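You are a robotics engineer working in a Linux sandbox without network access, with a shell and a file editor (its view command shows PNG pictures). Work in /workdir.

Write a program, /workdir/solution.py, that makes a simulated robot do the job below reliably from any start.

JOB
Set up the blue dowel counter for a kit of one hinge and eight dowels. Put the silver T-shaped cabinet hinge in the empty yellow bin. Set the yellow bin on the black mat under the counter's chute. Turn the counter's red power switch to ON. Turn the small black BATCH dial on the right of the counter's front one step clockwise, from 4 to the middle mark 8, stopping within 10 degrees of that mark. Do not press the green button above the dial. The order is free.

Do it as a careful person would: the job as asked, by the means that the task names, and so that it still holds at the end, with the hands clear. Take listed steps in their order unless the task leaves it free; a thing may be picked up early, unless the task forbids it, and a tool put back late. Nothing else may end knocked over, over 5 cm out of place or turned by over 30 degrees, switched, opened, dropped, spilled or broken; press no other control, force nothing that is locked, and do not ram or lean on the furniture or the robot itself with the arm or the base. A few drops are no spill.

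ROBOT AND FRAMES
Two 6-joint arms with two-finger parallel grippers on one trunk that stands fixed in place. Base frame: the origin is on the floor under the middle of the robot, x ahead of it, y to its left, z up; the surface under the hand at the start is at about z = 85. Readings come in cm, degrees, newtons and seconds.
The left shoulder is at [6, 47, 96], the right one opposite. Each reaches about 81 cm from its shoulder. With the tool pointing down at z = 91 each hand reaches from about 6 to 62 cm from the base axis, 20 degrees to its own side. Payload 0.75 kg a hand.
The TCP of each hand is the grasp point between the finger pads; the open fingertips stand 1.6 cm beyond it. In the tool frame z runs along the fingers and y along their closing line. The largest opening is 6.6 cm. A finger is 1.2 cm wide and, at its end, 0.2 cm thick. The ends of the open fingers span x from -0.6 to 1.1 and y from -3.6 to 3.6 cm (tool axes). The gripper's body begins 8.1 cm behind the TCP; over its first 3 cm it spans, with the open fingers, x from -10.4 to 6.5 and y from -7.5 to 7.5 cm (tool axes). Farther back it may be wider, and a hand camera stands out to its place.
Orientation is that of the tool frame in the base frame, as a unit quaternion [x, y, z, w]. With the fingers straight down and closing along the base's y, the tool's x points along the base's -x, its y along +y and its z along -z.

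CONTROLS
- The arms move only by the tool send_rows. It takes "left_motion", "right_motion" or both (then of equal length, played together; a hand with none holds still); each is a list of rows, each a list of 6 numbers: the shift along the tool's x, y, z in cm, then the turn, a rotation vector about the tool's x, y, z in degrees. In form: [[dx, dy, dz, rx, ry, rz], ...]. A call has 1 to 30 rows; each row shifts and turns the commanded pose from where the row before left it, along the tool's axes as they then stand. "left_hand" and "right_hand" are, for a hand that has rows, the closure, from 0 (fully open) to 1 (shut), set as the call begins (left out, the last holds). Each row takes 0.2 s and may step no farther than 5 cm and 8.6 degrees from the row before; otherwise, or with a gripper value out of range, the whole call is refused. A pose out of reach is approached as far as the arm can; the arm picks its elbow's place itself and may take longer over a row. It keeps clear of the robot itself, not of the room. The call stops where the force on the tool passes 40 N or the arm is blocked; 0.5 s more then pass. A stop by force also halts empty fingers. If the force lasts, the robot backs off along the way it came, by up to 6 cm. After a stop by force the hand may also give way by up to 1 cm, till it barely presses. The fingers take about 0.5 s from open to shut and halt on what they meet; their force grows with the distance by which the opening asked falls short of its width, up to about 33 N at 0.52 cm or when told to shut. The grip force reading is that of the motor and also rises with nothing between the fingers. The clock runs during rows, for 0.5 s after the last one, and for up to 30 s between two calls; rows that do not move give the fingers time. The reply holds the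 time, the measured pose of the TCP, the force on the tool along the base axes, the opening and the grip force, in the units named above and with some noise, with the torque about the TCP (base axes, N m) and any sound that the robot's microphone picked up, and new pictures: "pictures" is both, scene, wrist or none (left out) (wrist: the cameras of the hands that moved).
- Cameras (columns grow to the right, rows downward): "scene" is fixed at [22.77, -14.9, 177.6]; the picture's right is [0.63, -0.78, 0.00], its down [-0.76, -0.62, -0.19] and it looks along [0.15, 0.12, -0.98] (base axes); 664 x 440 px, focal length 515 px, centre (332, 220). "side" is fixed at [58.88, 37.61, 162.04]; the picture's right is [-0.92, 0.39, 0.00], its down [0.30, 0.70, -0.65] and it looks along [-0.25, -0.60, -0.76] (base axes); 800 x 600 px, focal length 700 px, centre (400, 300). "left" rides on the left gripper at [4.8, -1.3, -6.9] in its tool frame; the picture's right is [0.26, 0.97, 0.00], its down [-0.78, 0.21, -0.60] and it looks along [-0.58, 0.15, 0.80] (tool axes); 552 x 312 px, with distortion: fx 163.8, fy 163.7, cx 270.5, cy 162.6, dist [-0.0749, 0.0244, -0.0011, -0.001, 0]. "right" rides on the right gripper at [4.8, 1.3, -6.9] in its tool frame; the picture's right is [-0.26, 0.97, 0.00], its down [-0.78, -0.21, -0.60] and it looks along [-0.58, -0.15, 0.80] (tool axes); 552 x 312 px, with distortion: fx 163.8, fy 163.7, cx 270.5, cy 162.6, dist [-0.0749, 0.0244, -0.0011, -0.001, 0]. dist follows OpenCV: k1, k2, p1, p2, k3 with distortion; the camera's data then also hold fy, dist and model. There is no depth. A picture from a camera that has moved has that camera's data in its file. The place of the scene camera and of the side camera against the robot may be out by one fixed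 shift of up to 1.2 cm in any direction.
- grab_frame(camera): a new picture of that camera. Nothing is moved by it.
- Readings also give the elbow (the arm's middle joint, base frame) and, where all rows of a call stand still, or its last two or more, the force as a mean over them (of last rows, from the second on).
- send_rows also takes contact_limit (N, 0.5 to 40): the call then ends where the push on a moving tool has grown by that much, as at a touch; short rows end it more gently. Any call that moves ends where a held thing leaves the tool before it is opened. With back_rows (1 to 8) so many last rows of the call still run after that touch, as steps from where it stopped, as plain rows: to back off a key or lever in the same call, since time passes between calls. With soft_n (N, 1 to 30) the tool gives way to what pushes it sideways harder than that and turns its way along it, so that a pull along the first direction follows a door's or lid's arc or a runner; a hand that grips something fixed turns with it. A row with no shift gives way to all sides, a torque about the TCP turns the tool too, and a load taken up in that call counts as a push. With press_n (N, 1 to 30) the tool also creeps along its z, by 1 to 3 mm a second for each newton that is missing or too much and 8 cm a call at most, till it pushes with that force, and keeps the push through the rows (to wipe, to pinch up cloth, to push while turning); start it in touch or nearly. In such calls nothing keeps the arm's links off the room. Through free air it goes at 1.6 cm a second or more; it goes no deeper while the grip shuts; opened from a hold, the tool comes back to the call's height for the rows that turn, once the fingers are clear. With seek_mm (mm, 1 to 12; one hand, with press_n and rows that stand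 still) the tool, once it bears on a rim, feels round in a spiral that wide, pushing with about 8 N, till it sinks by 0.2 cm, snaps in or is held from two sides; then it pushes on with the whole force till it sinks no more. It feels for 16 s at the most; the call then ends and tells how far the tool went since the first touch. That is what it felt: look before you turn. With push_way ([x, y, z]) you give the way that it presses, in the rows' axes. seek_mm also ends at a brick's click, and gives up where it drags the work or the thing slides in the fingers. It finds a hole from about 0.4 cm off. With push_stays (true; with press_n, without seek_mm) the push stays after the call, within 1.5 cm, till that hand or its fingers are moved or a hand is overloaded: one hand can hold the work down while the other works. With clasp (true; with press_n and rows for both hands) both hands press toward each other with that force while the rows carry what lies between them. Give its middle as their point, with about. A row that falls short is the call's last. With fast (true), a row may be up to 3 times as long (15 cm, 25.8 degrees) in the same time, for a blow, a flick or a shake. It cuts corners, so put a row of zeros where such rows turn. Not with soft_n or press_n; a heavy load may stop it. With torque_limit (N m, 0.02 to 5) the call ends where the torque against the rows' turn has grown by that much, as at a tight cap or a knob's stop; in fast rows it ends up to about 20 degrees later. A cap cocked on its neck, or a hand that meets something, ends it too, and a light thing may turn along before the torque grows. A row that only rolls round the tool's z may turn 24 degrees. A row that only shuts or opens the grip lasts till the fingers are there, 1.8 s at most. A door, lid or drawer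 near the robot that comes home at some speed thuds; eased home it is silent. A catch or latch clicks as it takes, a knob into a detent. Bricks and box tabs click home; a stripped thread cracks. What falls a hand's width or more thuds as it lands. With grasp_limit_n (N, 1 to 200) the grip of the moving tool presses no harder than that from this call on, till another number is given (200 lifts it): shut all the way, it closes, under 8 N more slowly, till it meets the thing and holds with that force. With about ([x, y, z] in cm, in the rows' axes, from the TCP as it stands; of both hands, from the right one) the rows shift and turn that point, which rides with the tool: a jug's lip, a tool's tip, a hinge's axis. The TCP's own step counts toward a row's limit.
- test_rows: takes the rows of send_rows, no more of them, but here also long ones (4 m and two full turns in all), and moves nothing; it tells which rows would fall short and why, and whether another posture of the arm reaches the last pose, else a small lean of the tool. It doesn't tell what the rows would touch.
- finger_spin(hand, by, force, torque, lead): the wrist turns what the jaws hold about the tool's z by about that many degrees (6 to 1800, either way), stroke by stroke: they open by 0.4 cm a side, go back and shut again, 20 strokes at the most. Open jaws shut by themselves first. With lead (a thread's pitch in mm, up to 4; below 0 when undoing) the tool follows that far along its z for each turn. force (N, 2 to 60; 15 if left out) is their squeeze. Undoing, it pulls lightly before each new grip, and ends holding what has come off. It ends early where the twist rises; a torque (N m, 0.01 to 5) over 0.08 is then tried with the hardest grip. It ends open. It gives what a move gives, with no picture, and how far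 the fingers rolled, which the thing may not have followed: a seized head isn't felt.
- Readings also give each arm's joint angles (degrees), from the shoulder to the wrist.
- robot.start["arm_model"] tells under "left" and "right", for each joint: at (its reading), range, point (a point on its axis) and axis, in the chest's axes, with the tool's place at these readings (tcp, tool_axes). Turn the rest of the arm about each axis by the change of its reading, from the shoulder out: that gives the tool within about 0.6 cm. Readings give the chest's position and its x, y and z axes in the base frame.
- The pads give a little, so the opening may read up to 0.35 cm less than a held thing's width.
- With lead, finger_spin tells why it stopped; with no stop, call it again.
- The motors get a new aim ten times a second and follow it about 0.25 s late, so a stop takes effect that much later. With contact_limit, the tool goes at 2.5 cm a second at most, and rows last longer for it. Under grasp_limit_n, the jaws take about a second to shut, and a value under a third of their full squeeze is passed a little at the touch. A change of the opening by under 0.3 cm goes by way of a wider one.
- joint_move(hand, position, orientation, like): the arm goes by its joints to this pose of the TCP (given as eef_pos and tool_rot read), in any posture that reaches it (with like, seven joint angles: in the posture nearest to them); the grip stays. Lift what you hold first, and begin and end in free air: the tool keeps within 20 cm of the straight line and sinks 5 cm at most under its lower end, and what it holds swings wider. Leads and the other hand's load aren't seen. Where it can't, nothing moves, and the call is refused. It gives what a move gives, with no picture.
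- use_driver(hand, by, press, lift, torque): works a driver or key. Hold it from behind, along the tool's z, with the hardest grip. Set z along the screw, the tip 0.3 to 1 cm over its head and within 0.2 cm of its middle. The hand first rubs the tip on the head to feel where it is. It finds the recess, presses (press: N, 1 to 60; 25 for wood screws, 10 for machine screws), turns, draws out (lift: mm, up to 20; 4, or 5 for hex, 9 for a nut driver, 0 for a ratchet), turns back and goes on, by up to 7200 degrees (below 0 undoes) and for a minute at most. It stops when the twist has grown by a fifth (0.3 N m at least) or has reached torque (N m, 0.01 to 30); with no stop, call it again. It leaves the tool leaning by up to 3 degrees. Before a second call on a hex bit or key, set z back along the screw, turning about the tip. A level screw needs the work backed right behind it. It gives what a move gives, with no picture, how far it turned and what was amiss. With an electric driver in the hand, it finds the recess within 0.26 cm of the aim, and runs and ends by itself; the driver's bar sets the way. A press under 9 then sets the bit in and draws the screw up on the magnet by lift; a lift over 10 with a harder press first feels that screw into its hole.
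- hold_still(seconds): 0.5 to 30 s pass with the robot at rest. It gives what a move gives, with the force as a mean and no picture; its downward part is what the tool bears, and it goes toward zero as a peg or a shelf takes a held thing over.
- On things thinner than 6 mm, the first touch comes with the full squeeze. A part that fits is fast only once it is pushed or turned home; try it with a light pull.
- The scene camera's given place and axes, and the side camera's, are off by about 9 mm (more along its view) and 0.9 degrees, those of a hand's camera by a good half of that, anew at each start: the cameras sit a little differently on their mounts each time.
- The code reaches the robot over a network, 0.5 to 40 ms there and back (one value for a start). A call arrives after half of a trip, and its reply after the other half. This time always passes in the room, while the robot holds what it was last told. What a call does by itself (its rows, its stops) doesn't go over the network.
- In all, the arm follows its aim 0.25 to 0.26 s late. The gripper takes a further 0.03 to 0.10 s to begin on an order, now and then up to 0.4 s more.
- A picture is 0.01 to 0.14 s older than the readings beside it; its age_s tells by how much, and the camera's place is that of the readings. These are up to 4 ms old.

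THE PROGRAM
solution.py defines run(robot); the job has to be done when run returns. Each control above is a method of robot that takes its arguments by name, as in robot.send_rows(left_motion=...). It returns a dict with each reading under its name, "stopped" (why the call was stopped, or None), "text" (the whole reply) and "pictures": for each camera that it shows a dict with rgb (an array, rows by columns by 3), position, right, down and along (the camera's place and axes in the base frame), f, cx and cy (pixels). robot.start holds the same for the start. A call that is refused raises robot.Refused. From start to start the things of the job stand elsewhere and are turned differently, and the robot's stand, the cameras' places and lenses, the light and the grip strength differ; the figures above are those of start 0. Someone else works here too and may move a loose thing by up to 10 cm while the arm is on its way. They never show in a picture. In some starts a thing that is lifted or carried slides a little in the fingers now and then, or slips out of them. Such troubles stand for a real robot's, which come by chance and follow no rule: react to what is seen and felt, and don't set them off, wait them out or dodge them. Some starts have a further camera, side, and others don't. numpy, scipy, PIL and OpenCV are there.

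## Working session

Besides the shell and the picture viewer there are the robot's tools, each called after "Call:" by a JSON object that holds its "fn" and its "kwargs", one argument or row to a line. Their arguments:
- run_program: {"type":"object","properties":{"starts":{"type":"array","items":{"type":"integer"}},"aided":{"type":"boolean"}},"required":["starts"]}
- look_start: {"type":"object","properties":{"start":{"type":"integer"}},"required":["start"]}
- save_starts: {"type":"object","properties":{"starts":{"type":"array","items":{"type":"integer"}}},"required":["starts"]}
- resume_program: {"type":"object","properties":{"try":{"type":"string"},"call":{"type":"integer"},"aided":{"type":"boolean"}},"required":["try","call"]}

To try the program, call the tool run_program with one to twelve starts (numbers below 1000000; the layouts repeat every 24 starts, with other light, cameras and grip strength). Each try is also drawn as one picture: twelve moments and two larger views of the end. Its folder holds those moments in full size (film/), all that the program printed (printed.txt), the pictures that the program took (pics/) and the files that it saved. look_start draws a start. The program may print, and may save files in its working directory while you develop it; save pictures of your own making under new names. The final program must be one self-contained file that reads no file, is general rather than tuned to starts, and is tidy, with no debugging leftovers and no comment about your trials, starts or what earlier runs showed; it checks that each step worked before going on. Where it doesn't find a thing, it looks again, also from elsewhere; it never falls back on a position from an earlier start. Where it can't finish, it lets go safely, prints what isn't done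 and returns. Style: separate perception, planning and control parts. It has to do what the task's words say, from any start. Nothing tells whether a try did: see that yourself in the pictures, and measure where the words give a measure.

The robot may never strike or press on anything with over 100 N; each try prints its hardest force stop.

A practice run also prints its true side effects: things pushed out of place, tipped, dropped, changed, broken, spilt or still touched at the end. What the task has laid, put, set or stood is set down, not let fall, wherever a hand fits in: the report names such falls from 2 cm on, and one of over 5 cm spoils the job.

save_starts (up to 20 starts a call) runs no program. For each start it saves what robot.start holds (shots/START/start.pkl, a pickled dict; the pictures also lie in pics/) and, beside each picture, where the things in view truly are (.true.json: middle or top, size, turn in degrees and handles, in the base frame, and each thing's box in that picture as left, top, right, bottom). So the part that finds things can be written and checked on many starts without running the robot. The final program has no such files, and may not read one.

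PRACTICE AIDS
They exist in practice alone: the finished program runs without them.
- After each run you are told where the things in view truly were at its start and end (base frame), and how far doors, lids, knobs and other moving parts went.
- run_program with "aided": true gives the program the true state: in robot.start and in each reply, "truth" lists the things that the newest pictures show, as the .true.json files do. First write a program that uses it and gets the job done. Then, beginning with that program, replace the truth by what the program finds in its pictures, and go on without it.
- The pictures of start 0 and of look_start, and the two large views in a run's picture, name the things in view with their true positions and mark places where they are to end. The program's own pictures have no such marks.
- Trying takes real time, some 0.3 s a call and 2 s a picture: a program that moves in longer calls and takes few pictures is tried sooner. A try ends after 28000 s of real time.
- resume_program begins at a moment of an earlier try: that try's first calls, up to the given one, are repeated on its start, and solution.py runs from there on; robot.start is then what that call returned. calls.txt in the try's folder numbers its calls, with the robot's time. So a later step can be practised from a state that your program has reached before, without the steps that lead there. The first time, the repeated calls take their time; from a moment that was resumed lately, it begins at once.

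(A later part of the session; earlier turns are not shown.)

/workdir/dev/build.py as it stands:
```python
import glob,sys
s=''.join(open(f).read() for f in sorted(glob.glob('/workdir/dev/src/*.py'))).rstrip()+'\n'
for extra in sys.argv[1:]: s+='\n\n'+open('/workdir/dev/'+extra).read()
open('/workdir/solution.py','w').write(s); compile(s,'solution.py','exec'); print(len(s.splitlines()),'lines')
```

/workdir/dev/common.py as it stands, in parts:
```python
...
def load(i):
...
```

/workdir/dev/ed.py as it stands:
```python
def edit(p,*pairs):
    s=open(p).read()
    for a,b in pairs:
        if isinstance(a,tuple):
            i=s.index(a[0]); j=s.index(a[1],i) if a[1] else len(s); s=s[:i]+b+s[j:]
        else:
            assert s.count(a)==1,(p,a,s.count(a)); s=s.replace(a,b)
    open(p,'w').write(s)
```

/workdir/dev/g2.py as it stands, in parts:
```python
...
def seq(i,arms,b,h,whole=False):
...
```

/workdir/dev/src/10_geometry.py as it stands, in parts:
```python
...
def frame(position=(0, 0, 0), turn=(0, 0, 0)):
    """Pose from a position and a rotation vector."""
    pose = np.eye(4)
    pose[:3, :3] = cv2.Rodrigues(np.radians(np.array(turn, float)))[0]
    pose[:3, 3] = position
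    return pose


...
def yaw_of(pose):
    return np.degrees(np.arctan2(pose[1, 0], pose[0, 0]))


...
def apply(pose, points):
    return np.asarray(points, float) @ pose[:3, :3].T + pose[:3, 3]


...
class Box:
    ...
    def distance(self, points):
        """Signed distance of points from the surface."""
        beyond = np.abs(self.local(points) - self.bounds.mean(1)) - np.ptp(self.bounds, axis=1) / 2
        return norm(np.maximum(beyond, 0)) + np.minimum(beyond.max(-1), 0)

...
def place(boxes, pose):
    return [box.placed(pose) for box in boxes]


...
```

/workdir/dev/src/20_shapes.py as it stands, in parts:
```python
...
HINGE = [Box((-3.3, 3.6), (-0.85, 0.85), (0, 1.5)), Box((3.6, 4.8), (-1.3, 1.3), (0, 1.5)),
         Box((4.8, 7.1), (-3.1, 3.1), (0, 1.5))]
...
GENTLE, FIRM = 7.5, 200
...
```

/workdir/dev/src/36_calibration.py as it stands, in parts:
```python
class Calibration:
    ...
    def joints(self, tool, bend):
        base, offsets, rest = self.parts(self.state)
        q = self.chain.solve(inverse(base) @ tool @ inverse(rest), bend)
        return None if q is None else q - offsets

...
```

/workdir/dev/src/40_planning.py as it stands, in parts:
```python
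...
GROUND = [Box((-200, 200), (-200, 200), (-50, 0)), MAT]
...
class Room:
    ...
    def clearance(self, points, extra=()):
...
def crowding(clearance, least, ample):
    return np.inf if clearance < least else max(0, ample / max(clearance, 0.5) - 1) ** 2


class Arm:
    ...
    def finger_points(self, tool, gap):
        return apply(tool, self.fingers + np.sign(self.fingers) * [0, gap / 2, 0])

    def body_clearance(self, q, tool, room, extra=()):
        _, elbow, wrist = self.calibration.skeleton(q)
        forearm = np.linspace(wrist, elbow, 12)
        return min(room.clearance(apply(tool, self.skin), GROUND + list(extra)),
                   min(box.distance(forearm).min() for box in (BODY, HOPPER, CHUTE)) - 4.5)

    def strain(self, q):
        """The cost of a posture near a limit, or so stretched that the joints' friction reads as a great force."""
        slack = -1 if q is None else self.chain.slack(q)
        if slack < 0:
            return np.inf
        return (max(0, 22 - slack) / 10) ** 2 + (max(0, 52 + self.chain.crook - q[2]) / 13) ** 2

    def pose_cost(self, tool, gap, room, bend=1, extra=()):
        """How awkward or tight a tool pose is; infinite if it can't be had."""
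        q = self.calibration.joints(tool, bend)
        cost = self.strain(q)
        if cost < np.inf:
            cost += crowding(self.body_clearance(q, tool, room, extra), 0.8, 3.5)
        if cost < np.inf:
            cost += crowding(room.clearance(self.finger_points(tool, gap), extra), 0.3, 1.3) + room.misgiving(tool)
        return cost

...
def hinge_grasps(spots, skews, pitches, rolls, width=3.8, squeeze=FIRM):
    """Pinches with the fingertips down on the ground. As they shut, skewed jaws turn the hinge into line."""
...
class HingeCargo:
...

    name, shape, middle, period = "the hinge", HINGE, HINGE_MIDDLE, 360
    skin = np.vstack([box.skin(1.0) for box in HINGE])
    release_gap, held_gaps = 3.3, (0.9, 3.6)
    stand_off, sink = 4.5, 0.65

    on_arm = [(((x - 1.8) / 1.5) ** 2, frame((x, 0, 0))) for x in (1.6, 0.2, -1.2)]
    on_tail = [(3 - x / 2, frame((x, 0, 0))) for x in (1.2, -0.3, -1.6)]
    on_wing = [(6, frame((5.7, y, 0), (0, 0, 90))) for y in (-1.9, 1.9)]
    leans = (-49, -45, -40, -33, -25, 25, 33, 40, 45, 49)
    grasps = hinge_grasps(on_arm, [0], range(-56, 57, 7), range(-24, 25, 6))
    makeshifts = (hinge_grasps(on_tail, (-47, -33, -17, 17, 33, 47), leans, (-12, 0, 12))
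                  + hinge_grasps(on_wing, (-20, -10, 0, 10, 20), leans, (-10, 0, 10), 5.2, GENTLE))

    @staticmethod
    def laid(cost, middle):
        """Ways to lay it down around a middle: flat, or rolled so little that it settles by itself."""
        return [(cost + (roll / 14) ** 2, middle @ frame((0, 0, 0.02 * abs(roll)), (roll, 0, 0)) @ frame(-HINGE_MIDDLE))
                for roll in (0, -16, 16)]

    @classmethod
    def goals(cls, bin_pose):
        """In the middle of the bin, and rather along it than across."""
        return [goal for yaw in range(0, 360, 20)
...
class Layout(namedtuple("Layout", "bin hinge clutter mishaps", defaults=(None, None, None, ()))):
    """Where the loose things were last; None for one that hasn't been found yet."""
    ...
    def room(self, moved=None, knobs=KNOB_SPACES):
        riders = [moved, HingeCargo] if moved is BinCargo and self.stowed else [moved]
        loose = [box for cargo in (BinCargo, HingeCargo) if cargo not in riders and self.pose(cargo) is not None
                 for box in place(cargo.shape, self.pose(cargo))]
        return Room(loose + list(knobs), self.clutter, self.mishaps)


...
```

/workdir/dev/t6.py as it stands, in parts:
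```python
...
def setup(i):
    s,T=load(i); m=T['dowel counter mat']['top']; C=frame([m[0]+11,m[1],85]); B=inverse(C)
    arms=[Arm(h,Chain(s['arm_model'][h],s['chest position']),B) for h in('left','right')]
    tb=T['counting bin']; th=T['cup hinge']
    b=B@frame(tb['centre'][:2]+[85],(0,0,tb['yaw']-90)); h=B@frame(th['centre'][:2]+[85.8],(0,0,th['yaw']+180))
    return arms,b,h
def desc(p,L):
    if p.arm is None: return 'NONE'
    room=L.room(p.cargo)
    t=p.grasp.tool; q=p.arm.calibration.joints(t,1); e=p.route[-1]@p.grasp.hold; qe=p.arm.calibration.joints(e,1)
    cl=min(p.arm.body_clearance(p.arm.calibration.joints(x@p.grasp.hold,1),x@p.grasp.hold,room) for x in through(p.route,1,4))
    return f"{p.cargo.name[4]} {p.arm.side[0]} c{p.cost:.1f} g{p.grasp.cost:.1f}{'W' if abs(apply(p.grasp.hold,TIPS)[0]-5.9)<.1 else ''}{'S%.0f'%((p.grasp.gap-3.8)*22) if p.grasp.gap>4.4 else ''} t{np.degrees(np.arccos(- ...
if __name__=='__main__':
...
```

```bash
cd /workdir/dev; export OMP_NUM_THREADS=1 OPENBLAS_NUM_THREADS=1; cat > e.py <<'E'
from ed import edit
edit('src/40_planning.py',
('(-47, -33, -17, 17, 33, 47), leans, (-12, 0, 12))','(-35, -18, 18, 35), leans, (-12, 0, 12))'),
('leans, (-10, 0, 10), 5.2, GENTLE))','leans, [0], 5.2, GENTLE))'))
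E
python e.py; python build.py; cat > g4.py <<'E'
from g1 import *
H=HingeCargo
R=pickle.load(open('g3_0.pkl','rb'))+pickle.load(open('g3_1.pkl','rb'))
R=[(i,h) for i,h,r in R if min(r['plain'],r.get('now',99))>28]+[(9,frame((-3.4,-.5,.8),(0,0,-177))),(14,frame((-7.7,-2.3,.8),(0,0,150))),(20,frame((-9.4,2.4,.8),(0,0,-40))),(9,frame((-7.1,-7.1,.8),(0,0,160)))]
W=lambda y:[(0,frame((5.7,s*y,0),(0,0,90))) for s in(-1,1)]
fine=[s*p for p in(10,20,28,33,37,40,43,46,49,52) for s in(-1,1)]
F=dict(now=H.grasps+H.makeshifts,wfine=hinge_grasps(W(1.9),(-20,-10,0,10,20),fine,[0],5.2),w30=hinge_grasps(W(1.9),(-30,30),fine,[0],5.2),w24=hinge_grasps(W(2.4),(-20,-10,0,10,20),fine,[0],5.2),
 sfine=hinge_grasps(H.on_tail,(-35,-26,-18,-9,9,18,26,35),fine,(-12,0,12)))
names=['BODY','HOPPER','CHUTE','BUTTON','N1','N2','K1','K2','GROUND','MAT']
for i,h in R[int(sys.argv[1])::2]:
    arms=setup(i)[0]; room=Layout(None,h).room(H); o=f'{i} {h[:2,3].round(1)} {yaw_of(h):.0f}'
    for k,G_ in F.items():
        best=(-9,)
        for arm in arms:
            for g in G_:
                t=h@g.tool; q=arm.calibration.joints(t,1)
                if arm.strain(q)<15 and room.clearance(arm.finger_points(t,g.gap),place(HINGE,h))>.2:
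                    c=arm.body_clearance(q,t,room)
                    if c>best[0]: best=(c,arm,t)
        o+=f' | {k} {best[0]:.1f}'
        if k=='now' and len(best)>1:
            P=apply(best[2],best[1].skin); o+=' '+','.join(n for n,b in zip(names,room.boxes+GROUND) if b.distance(P).min()<1)
    print(o,flush=True)
E
python g4.py 0 & python g4.py 1; wait
```

```text
1730 lines
6 [-7.2  2.7] 165 | now 0.7 CHUTE,MAT | wfine 0.7 | w30 2.0 | w24 0.7 | sfine 0.6
6 [-6.4 -2.4] 103 | now 0.6 CHUTE,K2,GROUND | wfine 0.5 | w30 0.6 | w24 0.7 | sfine 1.0
6 [-6.6  1.6] 116 | now 0.7 CHUTE,GROUND | wfine 0.7 | w30 0.9 | w24 0.8 | sfine 0.0
10 [-5.3  5.7] -114 | now 0.3 CHUTE,GROUND | wfine 0.4 | w30 0.4 | w24 0.6 | sfine 0.3
2 [-4.6  5.1] -136 | now 0.6 CHUTE | wfine 0.8 | w30 0.6 | w24 1.4 | sfine -0.3
1 [-4.1 -6.7] 106 | now 0.5 BODY,K2 | wfine -0.2 | w30 -0.2 | w24 0.3 | sfine 0.6
19 [-4.4 -0.4] 123 | now -0.2 CHUTE,GROUND | wfine -0.2 | w30 0.2 | w24 0.1 | sfine -0.4
19 [-6.7  1.6] 142 | now 0.7 CHUTE | wfine 0.7 | w30 1.1 | w24 0.9 | sfine 0.9
23 [-6.3 -3.2] 104 | now 0.7 BODY,K2 | wfine 0.5 | w30 0.4 | w24 0.7 | sfine 1.1
19 [-4.9 -0.1] 105 | now -0.0 CHUTE,K1 | wfine -0.2 | w30 0.3 | w24 0.0 | sfine -0.2
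19 [-6.9  0.9] 156 | now 0.6 CHUTE,GROUND | wfine 0.9 | w30 1.6 | w24 0.7 | sfine 0.4
9 [-3.4 -0.5] -177 | now 0.8 K2,GROUND | wfine 1.2 | w30 1.3 | w24 1.4 | sfine -0.3
14 [-7.7 -2.3] 150 | now 1.2  | wfine 1.3 | w30 1.5 | w24 1.5 | sfine 0.9
20 [-9.4  2.4] -40 | now 2.3  | wfine 1.1 | w30 -0.1 | w24 1.5 | sfine 2.6
9 [-7.1 -7.1] 160 | now 3.5  | wfine 3.5 | w30 3.6 | w24 4.0 | sfine 1.8
```

```bash
cd /workdir/dev; export OMP_NUM_THREADS=1 OPENBLAS_NUM_THREADS=1; cat > e.py <<'E'
from ed import edit
edit('src/40_planning.py',
('ample / max(clearance, 0.5) - 1','ample / max(clearance, 0.25) - 1'),
('room, extra), 0.8, 3.5)','room, extra), 0.25, 3.5)'),
(('    on_wing = ','    @staticmethod\n    def laid'),'''    on_wing = [(3 * abs(y), frame((5.7, y, 0), (0, 0, 90))) for y in (-2.3, -1.9, 1.9, 2.3)]
    leans = [sign * pitch for sign in (-1, 1) for pitch in (22, 31, 37, 40, 43, 46, 49, 52)]
    grasps = hinge_grasps(on_arm, [0], range(-56, 57, 7), range(-24, 25, 6))
    makeshifts = (hinge_grasps(on_tail, (-34, -23, -12, 12, 23, 34), leans, (-12, 0, 12))
                  + hinge_grasps(on_wing, range(-30, 31, 10), leans, [0], 5.2, GENTLE))

'''))
E
python e.py; python build.py; cat > g5.py <<'E'
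from g2 import *
R=pickle.load(open('g3_0.pkl','rb'))+pickle.load(open('g3_1.pkl','rb'))
R=[(i,h) for i,h,r in R if min(r['plain'],r.get('now',99))>28]+[(9,frame((-3.4,-.5,.8),(0,0,-177))),(14,frame((-7.7,-2.3,.8),(0,0,150))),(20,frame((-9.4,2.4,.8),(0,0,-40))),(9,frame((-7.1,-7.1,.8),(0,0,160))),(3,frame((-18.6,-4.1,.8),(0,0,51)))]
for i,h in R[int(sys.argv[1])::2]:
    arms,b,_=setup(i); print(seq(i,arms,b,h)[1],flush=True)
E
sed -i "s/abs(apply(p.grasp.hold,TIPS)\[0\]-5.9)<.1/p.grasp.squeeze<9/" t6.py
time (python g5.py 0 & python g5.py 1; wait)
```

```text
1730 lines
6 [-6.4 -2.4] 103 | b l c41.8 g0.0 t0 r0 clr 8.0/8.0/8.0 el 77/74 to [-15.  32.] | h r c37.3 g10.1WS61 t52 r0 clr 0.7/1.2/4.2 el 72/81 to [-16.  15.] | h l c3.1 g0.4 t22 r6 clr 2.7/3.2/3.7 el 58/84 to [-13.  32.] 63s
10 [-5.3  5.7] -114 | h l c39.9 g9.1WS51 t52 r0 clr 0.6/1.1/3.2 el 70/99 to [-16.   4.] | h l c2.7 g0.2 t9 r6 clr 2.8/2.6/4.7 el 62/88 to [-12.  23.] 13s
6 [-7.2  2.7] 165 | b l c34.3 g0.0 t0 r0 clr 8.0/8.0/8.0 el 77/74 to [-15.  32.] | h l c29.8 g8.9WS61 t52 r0 clr 1.5/2.0/2.3 el 39/83 to [-16.  18.] | h l c4.3 g1.7 t19 r-18 clr 2.9/3.4/3.4 el 53/65 to [-13.  33.] 84s
1 [-4.1 -6.7] 106 | h r c101.8 g7.6S34 t53 r-12 clr 0.4/0.6/1.5 el 101/114 to [-19.  -3.] TRAVEL 0.8 | h l c5.7 g3.0 t25 r-24 clr 2.1/2.3/4.9 el 60/82 to [-14.  25.] 22s
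19 [-4.4 -0.4] 123 | h r c100.8 g10.1WS61 t52 r0 clr 0.3/0.8/5.0 el 123/141 to [-16.  -2.] | h r c2.2 g0.2 t21 r0 clr 3.2/2.3/3.5 el 117/67 to [-9. 21.] 20s
19 [-4.9 -0.1] 105 | NONE 11s
6 [-6.6  1.6] 116 | b l c28.4 g0.0 t0 r0 clr 8.0/8.0/8.0 el 77/74 to [-15.  32.] | h r c24.0 g9.9WS61 t49 r0 clr 1.1/1.7/3.9 el 77/74 to [-16.  16.] | h l c3.2 g0.4 t22 r6 clr 2.7/3.2/3.7 el 55/84 to [-13.  32.] 77s
9 [-3.4 -0.5] -177 | h r c39.4 g7.9WS51 t52 r0 clr 1.2/1.3/4.9 el 101/103 to [-16.   3.] | h l c1.7 g0.2 t21 r0 clr 2.7/2.6/3.5 el 72/102 to [-13.  18.] 52s
20 [-9.4  2.4] -40 | h l c16.5 g6.3S23 t39 r12 clr 1.2/1.7/2.9 el 50/63 to [-20.   4.] | h l c2.3 g1.1 t30 r12 clr 2.9/2.8/2.8 el 61/84 to [-16.  20.] 11s
3 [-18.6  -4.1] 51 | h l c7.6 g4.1 t24 r-24 clr 2.3/2.5/3.0 el 51/72 to [-8. 23.] 2s
2 [-4.6  5.1] -136 | b l c29.1 g0.1 t15 r0 clr 7.8/7.8/7.8 el 66/65 to [-15.  26.] | h r c25.3 g8.2WS31 t52 r0 clr 1.1/1.6/5.0 el 78/97 to [-16.   6.] | h r c7.1 g2.3 t30 r12 clr 2.3/1.9/1.9 el 115/54 to [-13.  27.] 36s
19 [-6.7  1.6] 142 | h r c23.7 g9.9WS61 t49 r0 clr 1.2/1.7/1.7 el 132/139 to [-17.   2.] | h r c2.9 g0.1 t14 r0 clr 2.5/2.4/4.3 el 97/60 to [-9. 21.] 13s
23 [-6.3 -3.2] 104 | h l c39.9 g9.1WS51 t52 r0 clr 0.6/1.2/5.0 el 74/99 to [-19.   2.] | h l c4.0 g1.7 t18 r-18 clr 1.9/2.0/3.3 el 71/69 to [-9. 19.] 29s
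19 [-6.9  0.9] 156 | h r c23.9 g8.0WS61 t31 r-0 clr 1.3/1.2/2.6 el 65/106 to [-16.  -5.] | h r c2.1 g0.1 t14 r0 clr 2.4/2.0/4.4 el 124/65 to [-10.  22.] 11s
14 [-7.7 -2.3] 150 | b l c23.2 g0.0 t0 r0 clr 8.0/8.0/8.0 el 80/77 to [-15.  20.] | h r c20.8 g8.1WS31 t49 r0 clr 1.2/1.7/1.7 el 125/129 to [-16.  -1.] | h r c3.7 g0.2 t21 r0 clr 2.9/2.1/2.2 el 107/62 to [-13.  20.] 29s
9 [-7.1 -7.1] 160 | h r c11.2 g6.4WS41 t31 r0 clr 3.2/1.6/4.1 el 106/101 to [-16.   3.] | h l c1.6 g0.2 t21 r0 clr 2.9/2.7/3.5 el 70/102 to [-13.  18.] 3s
real	4m43.050s
user	7m55.731s
sys	0m0.195s
```

```bash
cd /workdir/dev; python build.py devlog.py stress.py
```

```text
1829 lines
```

Call:
{"fn": "run_program", "kwargs": {
  "starts": [6,10,19,22],
  "aided": true
}}

```text
start 6: the program ran to its end; ended at 49 s after 56 calls; force stops 0; side effects: none; picture: runs/015_start6/film.png
truly, at the start (base frame, cm): cup hinge middle [50.7, -14.3, 86.5], turned 177.0 degrees; counting bin middle [47.9, 9.8, 87.5], turned -30.0 degrees; dowel counter mat top [54.8, -15.0, 85.8], turned -90.0 degrees; dowel counter power switch middle [64.5, -3.5, 99.0], turned to 0.0 degrees (shut 0.0, open 90.0); dowel counter batch dial middle [64.5, -26.5, 99.0], turned to 0.0 degrees (shut 0.0, open 120.0); dowel counter count button middle [64.8, -28.0, 107.5], slid to -0.0 (shut 0.0, open 0.5); cup hinge cup middle [56.0, -14.6, 86.5], turned to -0.0 degrees (shut 0.0, open 100.0); angle bracket middle [47.2, 30.0, 86.8], turned -147.0 degrees; angle bracket middle [54.2, 32.3, 86.8], turned -115.0 degrees; angle bracket middle [49.9, 34.1, 86.8], turned 25.0 degrees; kit a bag middle [51.8, -47.0, 85.2]
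truly, at the end (base frame, cm): cup hinge middle [50.7, -14.3, 86.5], turned 177.0 degrees; counting bin middle [47.9, 9.8, 87.5], turned -30.0 degrees; dowel counter mat top [54.8, -15.0, 85.8], turned -90.0 degrees; dowel counter power switch middle [64.5, -3.5, 99.0], turned to 0.0 degrees (shut 0.0, open 90.0); dowel counter batch dial middle [64.5, -26.5, 99.0], turned to 0.0 degrees (shut 0.0, open 120.0); kit a bag middle [51.8, -47.0, 85.2]; angle bracket middle [49.9, 34.1, 86.8], turned 25.0 degrees; angle bracket middle [47.2, 30.0, 86.8], turned -147.0 degrees
truly, parts that move: dowel counter power switch turns from 0 (shut) to 90 (open) degrees: 0 at the start, 0 to 0 on the way, 0 at the end; dowel counter batch dial turns from 0 (shut) to 120 (open) degrees: 0 at the start, 0 to 0 on the way, 0 at the end; dowel counter count button slides from 0 (shut) to 5 (open) mm: -0 at the start, -0 to -0 on the way, -0 at the end; cup hinge cup turns from 0 (shut) to 100 (open) degrees: -0 at the start, -0 to -0 on the way, -0 at the end; counting scale tare button slides from 0 (shut) to 5 (open) mm: -0 at the start, -0 to -0 on the way, -0 at the end; scale pan slides from -3 (shut) to 14 (open) mm: -0 at the start, -0 to -0 on the way, -0 at the end; counting scale article dial turns from 0 (shut) to 120 (open) degrees: 0 at the start, 0 to 0 on the way, 0 at the end; sealer arm turns from 0 (shut) to 24 (open) degrees: -0 at the start, -0 to -0 on the way, -0 at the end

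start 10: the program ran to its end; ended at 405 s after 292 calls; force stops 0; side effects: none; picture: runs/015_start10/film.png
truly, at the start (base frame, cm): cup hinge middle [47.7, 4.7, 86.5], turned -39.0 degrees; counting bin middle [47.1, 22.5, 87.5], turned 20.0 degrees; dowel counter mat top [49.8, 0.0, 85.8], turned -90.0 degrees; dowel counter power switch middle [59.4, 11.5, 99.0], turned to 0.0 degrees (shut 0.0, open 90.0); dowel counter batch dial middle [59.5, -11.5, 99.0], turned to 0.0 degrees (shut 0.0, open 120.0); cup hinge cup middle [43.6, 8.1, 86.5], turned to -0.0 degrees (shut 0.0, open 100.0); dowel counter count button middle [59.8, -13.0, 107.5], slid to -0.0 (shut 0.0, open 0.5); angle bracket middle [42.1, 45.0, 86.8], turned -147.0 degrees; kit a bag middle [46.8, -32.0, 85.2]; angle bracket middle [49.2, 47.3, 86.8], turned -115.0 degrees; angle bracket middle [44.9, 49.1, 86.8], turned 25.0 degrees
truly, at the end (base frame, cm): cup hinge middle [44.5, 3.2, 86.6], turned -22.0 degrees; counting bin middle [47.1, 22.5, 87.5], turned 20.0 degrees; dowel counter mat top [49.8, 0.0, 85.8], turned -90.0 degrees; dowel counter power switch middle [59.4, 11.5, 99.0], turned to 0.0 degrees (shut 0.0, open 90.0); dowel counter batch dial middle [59.5, -11.5, 99.0], turned to 0.0 degrees (shut 0.0, open 120.0); angle bracket middle [42.1, 45.0, 86.8], turned -147.0 degrees; angle bracket middle [44.9, 49.1, 86.8], turned 25.0 degrees; angle bracket middle [49.2, 47.3, 86.8], turned -115.0 degrees; sealer arm middle [62.8, -63.8, 102.6], turned to -0.0 degrees (shut 0.0, open 24.0); kit a bag middle [46.8, -32.0, 85.2]; scale pan middle [60.8, 75.0, 94.6], slid to -0.0 (shut -0.3, open 1.4)
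truly, parts that move: dowel counter power switch turns from 0 (shut) to 90 (open) degrees: 0 at the start, 0 to 0 on the way, 0 at the end; dowel counter batch dial turns from 0 (shut) to 120 (open) degrees: 0 at the start, 0 to 0 on the way, 0 at the end; cup hinge cup turns from 0 (shut) to 100 (open) degrees: -0 at the start, -0 to 2.3 on the way, 0.3 at the end; dowel counter count button slides from 0 (shut) to 5 (open) mm: -0 at the start, -0 to -0 on the way, -0 at the end; counting scale article dial turns from 0 (shut) to 120 (open) degrees: 0 at the start, 0 to 0 on the way, 0 at the end; counting scale tare button slides from 0 (shut) to 5 (open) mm: -0 at the start, -0 to -0 on the way, -0 at the end; scale pan slides from -3 (shut) to 14 (open) mm: -0 at the start, -0 to -0 on the way, -0 at the end; sealer arm turns from 0 (shut) to 24 (open) degrees: -0 at the start, -0 to -0 on the way, -0 at the end

start 19: the program ran to its end; ended at 466 s after 333 calls; force stops 0; side effects: cup hinge on the floor; picture: runs/015_start19/film.png
truly, at the start (base frame, cm): cup hinge middle [44.4, -31.0, 86.5], turned 34.0 degrees; counting bin middle [44.1, -4.2, 87.5], turned 110.0 degrees; dowel counter mat top [44.8, -25.0, 85.8], turned -90.0 degrees; dowel counter power switch middle [54.5, -13.5, 99.0], turned to 0.0 degrees (shut 0.0, open 90.0); dowel counter batch dial middle [54.5, -36.5, 99.0], turned to 0.0 degrees (shut 0.0, open 120.0); counting scale article dial middle [38.6, 41.0, 93.8], turned to 0.0 degrees (shut 0.0, open 120.0); counting scale tare button middle [38.8, 60.0, 93.5], slid to -0.0 (shut 0.0, open 0.5); scale pan middle [55.8, 50.0, 94.6], slid to -0.0 (shut -0.3, open 1.4); dowel counter count button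 middle [54.8, -38.0, 107.5], slid to -0.0 (shut 0.0, open 0.5); cup hinge cup middle [40.1, -34.0, 86.5], turned to -0.0 degrees (shut 0.0, open 100.0); angle bracket middle [39.9, 24.1, 86.8], turned 25.0 degrees; kit a bag middle [41.8, -57.0, 85.2]; angle bracket middle [44.2, 22.3, 86.8], turned -115.0 degrees; angle bracket middle [37.2, 20.0, 86.8], turned -147.0 degrees
truly, at the end (base frame, cm): counting bin middle [44.1, -4.2, 87.5], turned 110.0 degrees; dowel counter mat top [44.8, -25.0, 85.8], turned -90.0 degrees; dowel counter power switch middle [54.5, -13.5, 99.0], turned to 0.0 degrees (shut 0.0, open 90.0); dowel counter batch dial middle [54.5, -36.5, 99.0], turned to 0.0 degrees (shut 0.0, open 120.0); counting scale tare button middle [38.8, 60.0, 93.5], slid to -0.0 (shut 0.0, open 0.5); counting scale article dial middle [38.6, 41.0, 93.8], turned to 0.0 degrees (shut 0.0, open 120.0); dowel counter count button middle [54.8, -38.0, 107.5], slid to -0.0 (shut 0.0, open 0.5); kit a bag middle [41.8, -57.0, 85.2]; scale pan middle [55.8, 50.0, 94.6], slid to -0.0 (shut -0.3, open 1.4)
truly, parts that move: dowel counter power switch turns from 0 (shut) to 90 (open) degrees: 0 at the start, 0 to 0 on the way, 0 at the end; dowel counter batch dial turns from 0 (shut) to 120 (open) degrees: 0 at the start, 0 to 0 on the way, 0 at the end; counting scale article dial turns from 0 (shut) to 120 (open) degrees: 0 at the start, 0 to 0 on the way, 0 at the end; counting scale tare button slides from 0 (shut) to 5 (open) mm: -0 at the start, -0 to -0 on the way, -0 at the end; scale pan slides from -3 (shut) to 14 (open) mm: -0 at the start, -0 to -0 on the way, -0 at the end; dowel counter count button slides from 0 (shut) to 5 (open) mm: -0 at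 the start, -0 to -0 on the way, -0 at the end; cup hinge cup turns from 0 (shut) to 100 (open) degrees: -0 at the start, -0 to 0.7 on the way, 0.4 at the end; sealer arm turns from 0 (shut) to 24 (open) degrees: -0 at the start, -0 to -0 on the way, -0 at the end
fetch the right arm stopped: stopped in row 13 (right hand): the held thing left the tool; the commanded pose is now the measured one
hide the right arm stopped: stopped in row 19 (right hand): the held thing left the tool; the commanded pose is now the measured one

start 22: the program ran to its end; ended at 462 s after 321 calls; force stops 0; side effects: none; picture: runs/015_start22/film.png
truly, at the start (base frame, cm): cup hinge middle [40.3, -11.2, 86.5], turned -64.0 degrees; counting bin middle [48.8, 23.9, 87.5], turned -107.0 degrees; dowel counter mat top [44.8, -5.0, 85.8], turned -90.0 degrees; dowel counter power switch middle [54.5, 6.5, 99.0], turned to 0.0 degrees (shut 0.0, open 90.0); dowel counter batch dial middle [54.5, -16.5, 99.0], turned to 0.0 degrees (shut 0.0, open 120.0); cup hinge cup middle [37.9, -6.4, 86.5], turned to -0.0 degrees (shut 0.0, open 100.0); dowel counter count button middle [54.8, -18.0, 107.5], slid to -0.0 (shut 0.0, open 0.5); kit a bag middle [41.8, -37.0, 85.2]; angle bracket middle [37.2, 40.0, 86.8], turned -147.0 degrees; angle bracket middle [44.2, 42.3, 86.8], turned -115.0 degrees; angle bracket middle [39.9, 44.1, 86.8], turned 25.0 degrees
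truly, at the end (base frame, cm): cup hinge middle [51.5, 24.5, 86.2], turned 3.0 degrees; counting bin middle [48.8, 23.9, 87.5], turned -107.0 degrees; dowel counter mat top [44.8, -5.0, 85.8], turned -90.0 degrees; dowel counter power switch middle [54.5, 6.5, 99.0], turned to 0.0 degrees (shut 0.0, open 90.0); dowel counter batch dial middle [54.5, -16.5, 99.0], turned to 0.0 degrees (shut 0.0, open 120.0); angle bracket middle [39.9, 44.1, 86.8], turned 25.0 degrees; angle bracket middle [37.2, 40.0, 86.8], turned -147.0 degrees; sealer arm middle [57.8, -68.8, 102.6], turned to -0.0 degrees (shut 0.0, open 24.0); angle bracket middle [44.2, 42.3, 86.8], turned -115.0 degrees; kit a bag middle [41.8, -37.0, 85.2]
truly, parts that move: dowel counter power switch turns from 0 (shut) to 90 (open) degrees: 0 at the start, 0 to 0 on the way, 0 at the end; dowel counter batch dial turns from 0 (shut) to 120 (open) degrees: 0 at the start, 0 to 0 on the way, 0 at the end; cup hinge cup turns from 0 (shut) to 100 (open) degrees: -0 at the start, -0 to 14.4 on the way, 13 at the end; dowel counter count button slides from 0 (shut) to 5 (open) mm: -0 at the start, -0 to -0 on the way, -0 at the end; counting scale article dial turns from 0 (shut) to 120 (open) degrees: 0 at the start, 0 to 0 on the way, 0 at the end; counting scale tare button slides from 0 (shut) to 5 (open) mm: -0 at the start, -0 to -0 on the way, -0 at the end; scale pan slides from -3 (shut) to 14 (open) mm: -0 at the start, -0 to -0 on the way, -0 at the end; sealer arm turns from 0 (shut) to 24 (open) degrees: -0 at the start, -0 to -0 on the way, -0 at the end
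fetch the right arm stopped: stopped in row 11 (right hand): the held thing left the tool; the commanded pose is now the measured one
fetch the left arm stopped: stopped in row 11 (left hand): the held thing left the tool; the commanded pose is now the measured one
```

```bash
cd /workdir/dev; python st.py 015
```

```text
== 015_start10 <-13.1 4.7 1.5 141>
 HIDE  hr at [5.7 1.9] gap 5.7 z [0.54 0.47 -0.69] r0. T-0.19 G2.36 T0.47 <-5.4 -3.6 1.5 173>
 FETCH hr at [5.7 1.9] gap 5.7 z [0.19 0.61 -0.77] r0. T-0.30 G2.43 T0.22 <-15.8 3.8 1.6 172>
 HIDE  hr at [5.7 2.3] gap 6.6 z [0.41 0.54 -0.73] r0. T-0.23 G2.66 T0.24 <-7.8 -0.5 1.6 145>
 FETCH hr at [5.7 1.9] gap 6.6 z [0.7 0.29 -0.66] r0. N.37 T-0.04 G2.62 T-0.08 <-16.7 5.7 1.6 -175>
 HIDE  hr at [5.7 1.9] gap 5.7 z [0.05 0.64 -0.77] r0. T-0.14 G2.47 T0.08 <-7.4 -4.3 1.6 158>
 FETCH hr at [5.7 1.9] gap 5.7 z [0.33 0.5 -0.8] r0. T-0.29 G2.36 T0.44 <-16.3 3.2 1.6 158>
== 015_start19 <-11.4 -6. 1.5 -146>
 HIDE  hr at [5.7 2.3] gap 5.7 z [-0.31 0.69 -0.66] r0. T-0.71 G2.45 T0.08 <-9.1 -1.7 1.6 163>
 FETCH hr at [5.7 1.9] gap 6.1 z [0.39 0.51 -0.77] r0. T-0.16 G2.38 T0.09 <-16. 3.5 1.6 163>
 HIDE  hr at [5.7 1.9] gap 5.7 z [0.33 0.64 -0.69] r0. T-0.19 G2.38 T0.28 <-9.9 -2.8 1.6 136>
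 FETCH hr at [5.7 1.9] gap 6.6 z [0.5 0.14 -0.86] r0. T-0.23 G2.48 !right arm stopped: sto <-16. 0.5 1.6 106>
 HIDE  hr at [5.7 2.3] gap 5.2 z [0.69 0.19 -0.69] r0. T-0.21 G2.34 !right arm stopped: sto <-50.6 8.6 -84.2 -75> N.18 N.17 N.18 N.18 N.17 N.18 N.18 N.17 N.18 N.19 N.19 N.18 N.18 N.18 N.17
== 015_start22 <-15.5 -6.2 1.5 116>
 HIDE  hr at [5.7 1.9] gap 5.7 z [0.7 0.17 -0.69] r0. T-0.28 G2.35 T0.41 <-5. -5.1 1.5 153>
 FETCH N.44 hr at [5.7 2.3] gap 5.2 z [0.33 0.55 -0.77] r0. N.38 T-0.23 G2.35 !right arm stopped: sto <-14.1 -11.2 1.2 119> e0.6/1(.58) e0.6/1(.66)
 HIDE  e0.6/1(.67) e0.6/1(.60) hr at [5.7 2.3] gap 5.7 z [0.68 0.25 -0.69] r0. e0.6/0(.55) T0.34 G2.44 T0.21 <-9. -2.2 1.6 115>
 FETCH hr at [5.7 1.9] gap 6.1 z [0.64 0.04 -0.77] r0. T-0.17 G2.49 T0.15 <-16.7 2.4 1.6 120>
 HIDE  N.38 hl at [5.7 -1.9] gap 6.6 z [-0.36 -0.62 -0.69] r0. N.36 T-0.44 G2.55 T-0.06 <-9.7 0.6 1.6 -172>
 FETCH hl at [5.7 -1.9] gap 5.7 z [0.21 -0.61 -0.77] r-0. T-0.37 G2.21 !left arm stopped: stop <-13.1 2.4 1.6 -168>
 FETCH hl at [0.2 0.] gap 3.8 z [0.5 -0.06 -0.86] r0.21 T-0.46 G1.6 T-0.01 <-4.3 29.5 1.2 -177> e0.6/1(.82)
== 015_start6 <-15.1 0.7 1.5 -3>
 HIDE 
```

```bash
cd /workdir/runs; for r in 015_start19 015_start22 014_start3; do echo == $r; grep -v "swing\|look\| bin " $r/dev.txt | grep -B8 -A3 "SETBACK the .* arm stopped" | grep "adapt\|grip\|follow\|!!" | cut -c1-135; done; grep HIDE 015_start19/dev.txt | tail -1; ls 015_start19/film; grep -n "left the tool" 015_start19/calls.txt | cut -c1-200
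```

```text
== 015_start19
   t250 r follow 3 at [-16.4  -0.4   3.2] err [0.16 0.15 0.06] 0.3 dq [-0.1 -0.3  0.5 -0.1 -0.2 -0.2] F [-7.1, -8.6, 2.6] trim [ 0.  -0
   t252 r follow 4 at [-16.3  -0.5   2.3] err [-0.05  0.04  0.42] 0.6 dq [ 0.   0.8 -0.2 -0.5  0.1  0.4] F [-6.5, 1.7, 18.6] trim [ 0. 
   t253 r follow 1 at [-16.3  -0.5   2.5] err [-0.02  0.04  0.01] 0.4 dq [-0.1  0.  -0.   0.2 -0.   0.1] F [-9.7, -6.5, 1.1] trim [ 0. 
   r grip 0 gap 2.48 f 6.3 F [-3.9, -0.7, 3.8]
   !! send_rows stopped in row 13 (right hand): the held thing left the tool; the commanded pose is now the measured one ['t: 260.5', '
   r grip 3.3 gap 3.28 f 0.1 F [1.2, 3.5, 1.4]
   t263 r follow 5 at [-24.    6.    7.5] err [ 0.03 -0.   -0.36] 0.5 dq [-0.  -0.6 -0.1  0.5  0.2 -0.3] F [7.7, 10.0, -4.8] trim [ 0. 
   t309 r follow 3 at [-21.1   5.    3.2] err [-0.01  0.04  0.03] 0.2 dq [ 0.   0.1  0.1 -0.4  0.2  0.3] F [-7.5, -7.5, 4.2] trim [ 0. 
   t310 r follow 4 at [-20.6   5.    2.6] err [ 0.02 -0.    0.44] 0.6 dq [-0.   0.7 -0.1  0.  -0.1  0.4] F [-6.2, -4.0, 14.1] trim [ 0.
   t311 r follow 1 at [-20.6   5.    2.6] err [ 0.06  0.02 -0.03] 0.6 dq [ 0.1 -0.1  0.1 -0.1  0.   0.7] F [-0.7, 4.1, -7.9] trim [ 0. 
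   r grip 0 gap 2.34 f 7.9 F [2.1, 5.2, 0.7]
   t318 r follow 25 at [-25.4  -0.8   8.4] err [-12.39   2.39  -0.23] 19.1 dq [-28.3  22.7 -23.8  62.3  30.8 -93.6] F [-8.8, -7.3, 0.6]
   t319 r follow 16 at [-25.4  -0.6   8.5] err [-12.46   2.6   -0.14] 20.2 dq [ -29.3   22.7  -23.8   72.8   31.1 -105.9] F [-5.0, -6.0
   !! send_rows stopped in row 19 (right hand): the held thing left the tool; the commanded pose is now the measured one ['t: 324.1', '
   r grip 3.3 gap 3.31 f 0.0 F [-0.6, -3.5, -3.0]
   t327 r follow 5 at [-28.7  -2.5  11. ] err [-0.66  0.09 -0.3 ] 1.8 dq [-1.7  0.5 -0.5  3.  -0.9 -2.5] F [10.7, 7.4, -3.0] trim [-1.6
== 015_start22
   t148 r follow 3 at [-11.9  -5.9   3. ] err [0.   0.13 0.12] 0.5 dq [-0.   0.   0.2 -0.4 -0.1  0.7] F [-10.5, -9.5, 4.7] trim [ 0.1 -
   t150 r follow 4 at [-11.7  -5.6   2.2] err [0.   0.11 0.42] 0.6 dq [-0.1  0.5 -0.1 -0.8  0.1  0.6] F [2.3, -0.8, 9.3] trim [ 0.1 -0.
   t150 r follow 1 at [-11.8  -5.8   2.3] err [-0.07 -0.06 -0.02] 0.4 dq [-0.1  0.1 -0.3 -0.1  0.3 -0.3] F [-1.2, 0.6, -9.2] trim [ 0.1
   r grip 0 gap 2.35 f 6.3 F [2.8, 3.8, -2.4]
   !! send_rows stopped in row 11 (right hand): the held thing left the tool; the commanded pose is now the measured one ['t: 156.0', '
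   r grip 3.3 gap 3.28 f 0.1 F [4.6, 2.5, 2.4]
   t159 r follow 5 at [-18.  -10.8  11. ] err [ 0.05 -0.18 -0.47] 0.9 dq [-0.  -0.3 -0.4  0.7  0.5 -1. ] F [11.9, 10.2, -4.1] trim [ 0.
   t386 l follow 3 at [-16.1   2.9   2.8] err [-0.03 -0.07 -0.06] 0.2 dq [-0.2 -0.1  0.   0.5  0.3 -0.5] F [-8.4, 11.5, 3.4] trim [-0.2
   t387 l follow 4 at [-16.1   2.5   2.1] err [-0.17 -0.09  0.28] 0.9 dq [ 0.1  0.3 -0.2 -2.  -0.2  2.1] F [1.0, -1.6, 7.7] trim [-0.2 
   t388 l follow 1 at [-15.9   2.6   2.2] err [0.07 0.01 0.  ] 0.5 dq [ 0.1 -0.1  0.1 -0.  -0.1 -0.4] F [-10.9, 13.0, 1.0] trim [-0.2  
   l grip 0 gap 2.21 f 5.4 F [-9.5, 10.1, 0.9]
   !! send_rows stopped in row 11 (left hand): the held thing left the tool; the commanded pose is now the measured one ['t: 394.1', 's
   l grip 3.3 gap 3.3 f 0.2 F [-5.6, 7.2, 1.7]
   t397 l follow 5 at [-21.6   6.5  11.5] err [-0.05 -0.34 -0.85] 0.8 dq [-0.3 -1.2  0.3 -0.3  0.4 -0.3] F [9.3, -13.7, -4.1] trim [-0.
== 014_start3
   t247 l follow 3 at [-8.9  5.9  3.4] err [-0.01  0.04 -0.17] 0.2 dq [-0.  -0.1 -0.1  0.   0.2 -0.1] F [-11.9, 9.7, 3.1] trim [-0.   0
   t249 l follow 4 at [-8.9  5.4  2.8] err [-0.04 -0.05  0.35] 0.9 dq [ 0.1  0.3 -0.2 -0.9 -0.2  1.4] F [-5.7, 6.1, 8.0] trim [-0.   0.
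   t250 l follow 1 at [-8.7  5.4  3.1] err [ 0.08 -0.12  0.21] 0.7 dq [ 0.1 -0.1  0.5 -0.2 -0.4  0.7] F [-1.6, 1.0, -8.3] trim [-0.   0
   l grip 0 gap 2.29 f 9.2 F [4.0, -2.3, -0.6]
   !! send_rows stopped in row 13 (left hand): the held thing left the tool; the commanded pose is now the measured one ['t: 255.7', 's
   l grip 3.3 gap 3.31 f 0.1 F [-1.8, 1.3, 0.5]
   t260 l follow 5 at [-19.3   6.2   8.9] err [ 0.1   0.08 -1.1 ] 1.2 dq [ 0.2 -1.2 -0.1 -1.  -0.   0.7] F [10.4, -14.2, -4.3] trim [ 0
 HIDE the hinge right cost 29.8 at [5.7 2.3] gap 5.2 z [ 0.69  0.19 -0.69] y [-0.27  0.96  0.  ] goal [-6.41 -3.31  0.8 ] 150
00_0s.png
01_40s.png
02_73s.png
03_119s.png
04_171s.png
05_230s.png
06_274s.png
07_324s.png
08_357s.png
09_395s.png
10_426s.png
11_466s.png
```

```bash
cd /workdir/dev; sed -n 1,80p src/25_chain.py; awk '$0 ~ / 3(1[0-9]|2[0-7])\./' ../runs/015_start19/calls.txt | cut -c1-260 | tail -8; grep -A3 "t327 r follow" ../runs/015_start19/dev.txt | cut -c1-170; grep "t30[0-9] r swing" ../runs/015_start19/dev.txt
```

```text
# ---------------------------------------------------------------- kinematics

def about_y(angle):
    c, s = np.cos(np.radians(angle)), np.sin(np.radians(angle))
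    return np.array([[c, 0, s], [0, 1, 0], [-s, 0, c]])


def about_z(angle):
    c, s = np.cos(np.radians(angle)), np.sin(np.radians(angle))
    return np.array([[c, -s, 0], [s, c, 0], [0, 0, 1]])


class Chain:
    """One arm in the base frame. Its joints are waist, shoulder, elbow, forearm roll, wrist pitch and wrist roll."""

    MOVING = [0, 1, 3, 4, 5, 6]

    def __init__(self, model, chest):
        _, shoulder, elbow, _, wrist, _ = np.array(model["point"])[self.MOVING]
        self.shoulder = shoulder + chest
        self.sense = np.sign(model["axis"][0][2])
        self.upper, self.fore, self.hand = norm(np.diff([shoulder, elbow, wrist, model["tcp"]], axis=0))
        outward = about_z(self.sense * model["at"][0])[:, 0]
        self.crook = np.degrees(np.arctan2((elbow - shoulder) @ outward, (elbow - shoulder)[2])) - model["at"][1]
        self.low, self.high = np.array(model["range"])[self.MOVING].T

    def links(self, q):
        """A point on each joint's axis, the axes, and the tool's pose."""
        waist = about_z(self.sense * q[0])
        fore = waist @ about_y(q[1] + q[2])
        wrist = fore @ about_z(self.sense * q[3]) @ about_y(q[4])
        elbow = self.shoulder + self.upper * (waist @ about_y(q[1] + self.crook))[:, 2]
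        centre = elbow + self.fore * fore[:, 2]
        tool = np.eye(4)
        tool[:3, :3], tool[:3, 3] = wrist @ about_z(self.sense * q[5]), centre + self.hand * wrist[:, 2]
        axes = [self.sense * waist[:, 2], waist[:, 1], waist[:, 1],
                self.sense * fore[:, 2], wrist[:, 1], self.sense * wrist[:, 2]]
        return np.array([self.shoulder, self.shoulder, elbow, centre, centre, centre]), np.array(axes), tool

    def tool(self, q):
        return self.links(q)[2]

    def solve(self, tool, bend):
        """Joint angles for a tool pose, with the wrist pitched to the side of bend; None if it is too far."""
        x, y, z = tool[:3, 3] - self.hand * tool[:3, 2] - self.shoulder
        span = np.sqrt(x * x + y * y + z * z)
        if not 10 < span < self.upper + self.fore:
            return None
        heading, slope = np.degrees([np.arctan2(y, x), np.arctan2(np.hypot(x, y), z)])
        sides = np.array([self.upper, self.fore])
        rise, fall = np.degrees(np.arccos((sides ** 2 + span ** 2 - sides[::-1] ** 2) / (2 * sides * span)))
        shoulder = slope - rise - self.crook
        m = (about_z(heading) @ about_y(slope + fall)).T @ tool[:3, :3]
        s = 1 if bend >= 0 else -1
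        roll, pitch, spin = np.degrees([np.arctan2(s * m[1, 2], s * m[0, 2]),
                                        np.arctan2(s * np.hypot(m[0, 2], m[1, 2]), m[2, 2]),
                                        np.arctan2(s * m[2, 1], -s * m[2, 0])])
        return np.array([self.sense * heading, shoulder, slope + fall - shoulder,
                         self.sense * roll, pitch, self.sense * spin])

    def slack(self, q):
        """Degrees left before a joint limit, a straight elbow, or a straight or folded wrist."""
        return min((q - self.low).min() - 3, (self.high - q).min() - 3,
                   q[2] - self.crook - 15, abs(q[4]) - 6, 105 - abs(q[4]))

    def burden(self, q):
        """The torque of the arm's own weight on each joint, in N m."""
        points, axes, tool = self.links(q)
        masses = [(2, 7.0, points[[1, 2]].mean(0)), (3, 9.0, points[[2, 3]].mean(0)),
                  (6, 6.5, apply(tool, (-0.7, 0, -11)))]
        torque = np.zeros(6)
        for carriers, weight, centre in masses:
            lever = centre - points[:carriers]
            torque[:carriers] += weight / 100 * (lever[:, 0] * axes[:carriers, 1] - lever[:, 1] * axes[:carriers, 0])
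        return torque


212 310.4 s send_rows
213 311.4 s send_rows
214 314.3 s send_rows
215 318.0 s send_rows
216 319.1 s send_rows
217 324.1 s send_rows
218 325.2 s send_rows
219 327.0 s send_rows
   t327 r follow 5 at [-28.7  -2.5  11. ] err [-0.66  0.09 -0.3 ] 1.8 dq [-1.7  0.5 -0.5  3.  -0.9 -2.5] F [10.7, 7.4, -3.0] trim [-1.6  1.4 -1.2  1.2  0.8 -1.6]
   t330 r swing 1 to [-22. -30.  99.   1.  96.  -3.] at [-28.  -30.5  31.6] dq [ 1.7 -0.4  1.3 -1.2 -0.6  2.7]
  bin [84, 85] [-11.68  20.94  -0.  ] 20 true [-11.7  20.8   2.5] 20 2.0s
  hinge None sc 0.18 true [-50.6   8.6 -84.2] -75 0.6s
```

View /workdir/runs/015_start19/film/07_324s.png

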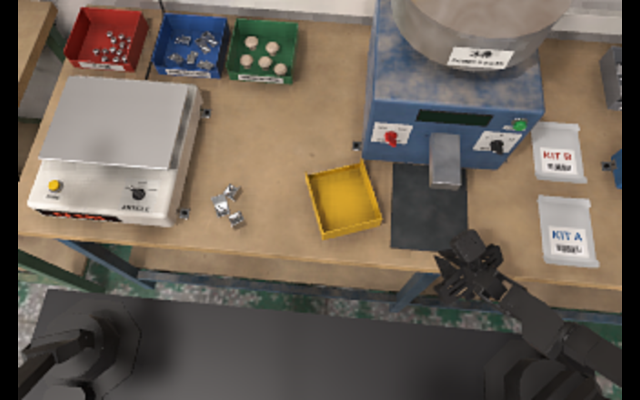

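```bash
cd /workdir; cat > solution.py <<'E'
def run(robot):
    print("\n".join(l for l in robot.start["text"].splitlines() if not l.startswith(("left","truth","chest"))))
E
cd dev; python - <<'E'
import pickle
s=pickle.load(open('/workdir/shots/19/start.pkl','rb')); print(s['arm_model']['right']['range'])
E
```

```text
[[-175.0, 175.0], [-104.0, 70.0], [0.0, 0.0], [2.0, 178.0], [-175.0, 175.0], [-105.0, 126.0], [-175.0, 175.0]]
```

Call:
{"fn": "resume_program", "kwargs": {
  "try": "015_start19",
  "call": 215
}}

```text
start 19: the program ran to its end; ended at 318 s after 0 calls; force stops 0; side effects: cup of cup hinge is still touched; picture: runs/016_start19/film.png
truly, at the start (base frame, cm): cup hinge middle [44.4, -31.0, 86.5], turned 34.0 degrees; counting bin middle [44.1, -4.2, 87.5], turned 110.0 degrees; dowel counter mat top [44.8, -25.0, 85.8], turned -90.0 degrees; dowel counter power switch middle [54.5, -13.5, 99.0], turned to 0.0 degrees (shut 0.0, open 90.0); dowel counter batch dial middle [54.5, -36.5, 99.0], turned to 0.0 degrees (shut 0.0, open 120.0); counting scale article dial middle [38.6, 41.0, 93.8], turned to 0.0 degrees (shut 0.0, open 120.0); counting scale tare button middle [38.8, 60.0, 93.5], slid to -0.0 (shut 0.0, open 0.5); scale pan middle [55.8, 50.0, 94.6], slid to -0.0 (shut -0.3, open 1.4); dowel counter count button middle [54.8, -38.0, 107.5], slid to -0.0 (shut 0.0, open 0.5); cup hinge cup middle [40.1, -34.0, 86.5], turned to -0.0 degrees (shut 0.0, open 100.0); angle bracket middle [39.9, 24.1, 86.8], turned 25.0 degrees; kit a bag middle [41.8, -57.0, 85.2]; angle bracket middle [44.2, 22.3, 86.8], turned -115.0 degrees; angle bracket middle [37.2, 20.0, 86.8], turned -147.0 degrees
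truly, at the end (base frame, cm): cup hinge middle [36.5, -28.2, 92.1], turned -49.0 degrees; counting bin middle [44.1, -4.2, 87.5], turned 110.0 degrees; dowel counter mat top [44.8, -25.0, 85.8], turned -90.0 degrees; dowel counter power switch middle [54.5, -13.5, 99.0], turned to 0.0 degrees (shut 0.0, open 90.0); dowel counter batch dial middle [54.5, -36.5, 99.0], turned to 0.0 degrees (shut 0.0, open 120.0); cup hinge cup middle [33.0, -24.3, 92.0], turned to 0.4 degrees (shut 0.0, open 100.0); counting scale tare button middle [38.8, 60.0, 93.5], slid to -0.0 (shut 0.0, open 0.5); counting scale article dial middle [38.6, 41.0, 93.8], turned to 0.0 degrees (shut 0.0, open 120.0); dowel counter count button middle [54.8, -38.0, 107.5], slid to -0.0 (shut 0.0, open 0.5); kit a bag middle [41.8, -57.0, 85.2]; scale pan middle [55.8, 50.0, 94.6], slid to -0.0 (shut -0.3, open 1.4)
truly, parts that move: dowel counter power switch turns from 0 (shut) to 90 (open) degrees: 0 at the start, 0 to 0 on the way, 0 at the end; dowel counter batch dial turns from 0 (shut) to 120 (open) degrees: 0 at the start, 0 to 0 on the way, 0 at the end; counting scale article dial turns from 0 (shut) to 120 (open) degrees: 0 at the start, 0 to 0 on the way, 0 at the end; counting scale tare button slides from 0 (shut) to 5 (open) mm: -0 at the start, -0 to -0 on the way, -0 at the end; scale pan slides from -3 (shut) to 14 (open) mm: -0 at the start, -0 to -0 on the way, -0 at the end; dowel counter count button slides from 0 (shut) to 5 (open) mm: -0 at the start, -0 to -0 on the way, -0 at the end; cup hinge cup turns from 0 (shut) to 100 (open) degrees: -0 at the start, -0 to 0.7 on the way, 0.4 at the end; sealer arm turns from 0 (shut) to 24 (open) degrees: -0 at the start, -0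 to -0 on the way, -0 at the end
t: 318.0
right_eef_pos: [30.81, -26.07, 93.22]
right_tool_rot: [-0.336, 0.863, 0.124, 0.357]
right_force: [-9.1, -7.0, 0.6]
right_moment: [-0.31, 0.34, 0.1]
right_finger_gap: 2.34
right_grip_force: 7.3
right_joint angles: [40.0, -20.6, 0.0, 149.1, 2.5, 7.1, -5.0]
right_elbow: [2.19, -50.19, 126.19]
right hand out of reach, approached as far as the arm can: row 15 (row 15: the arm can't take that pose from this posture; short by 0.7 cm and 2.0 degrees)
right joints allow a turn about the tool's z of: [190.0, -170.0]
```

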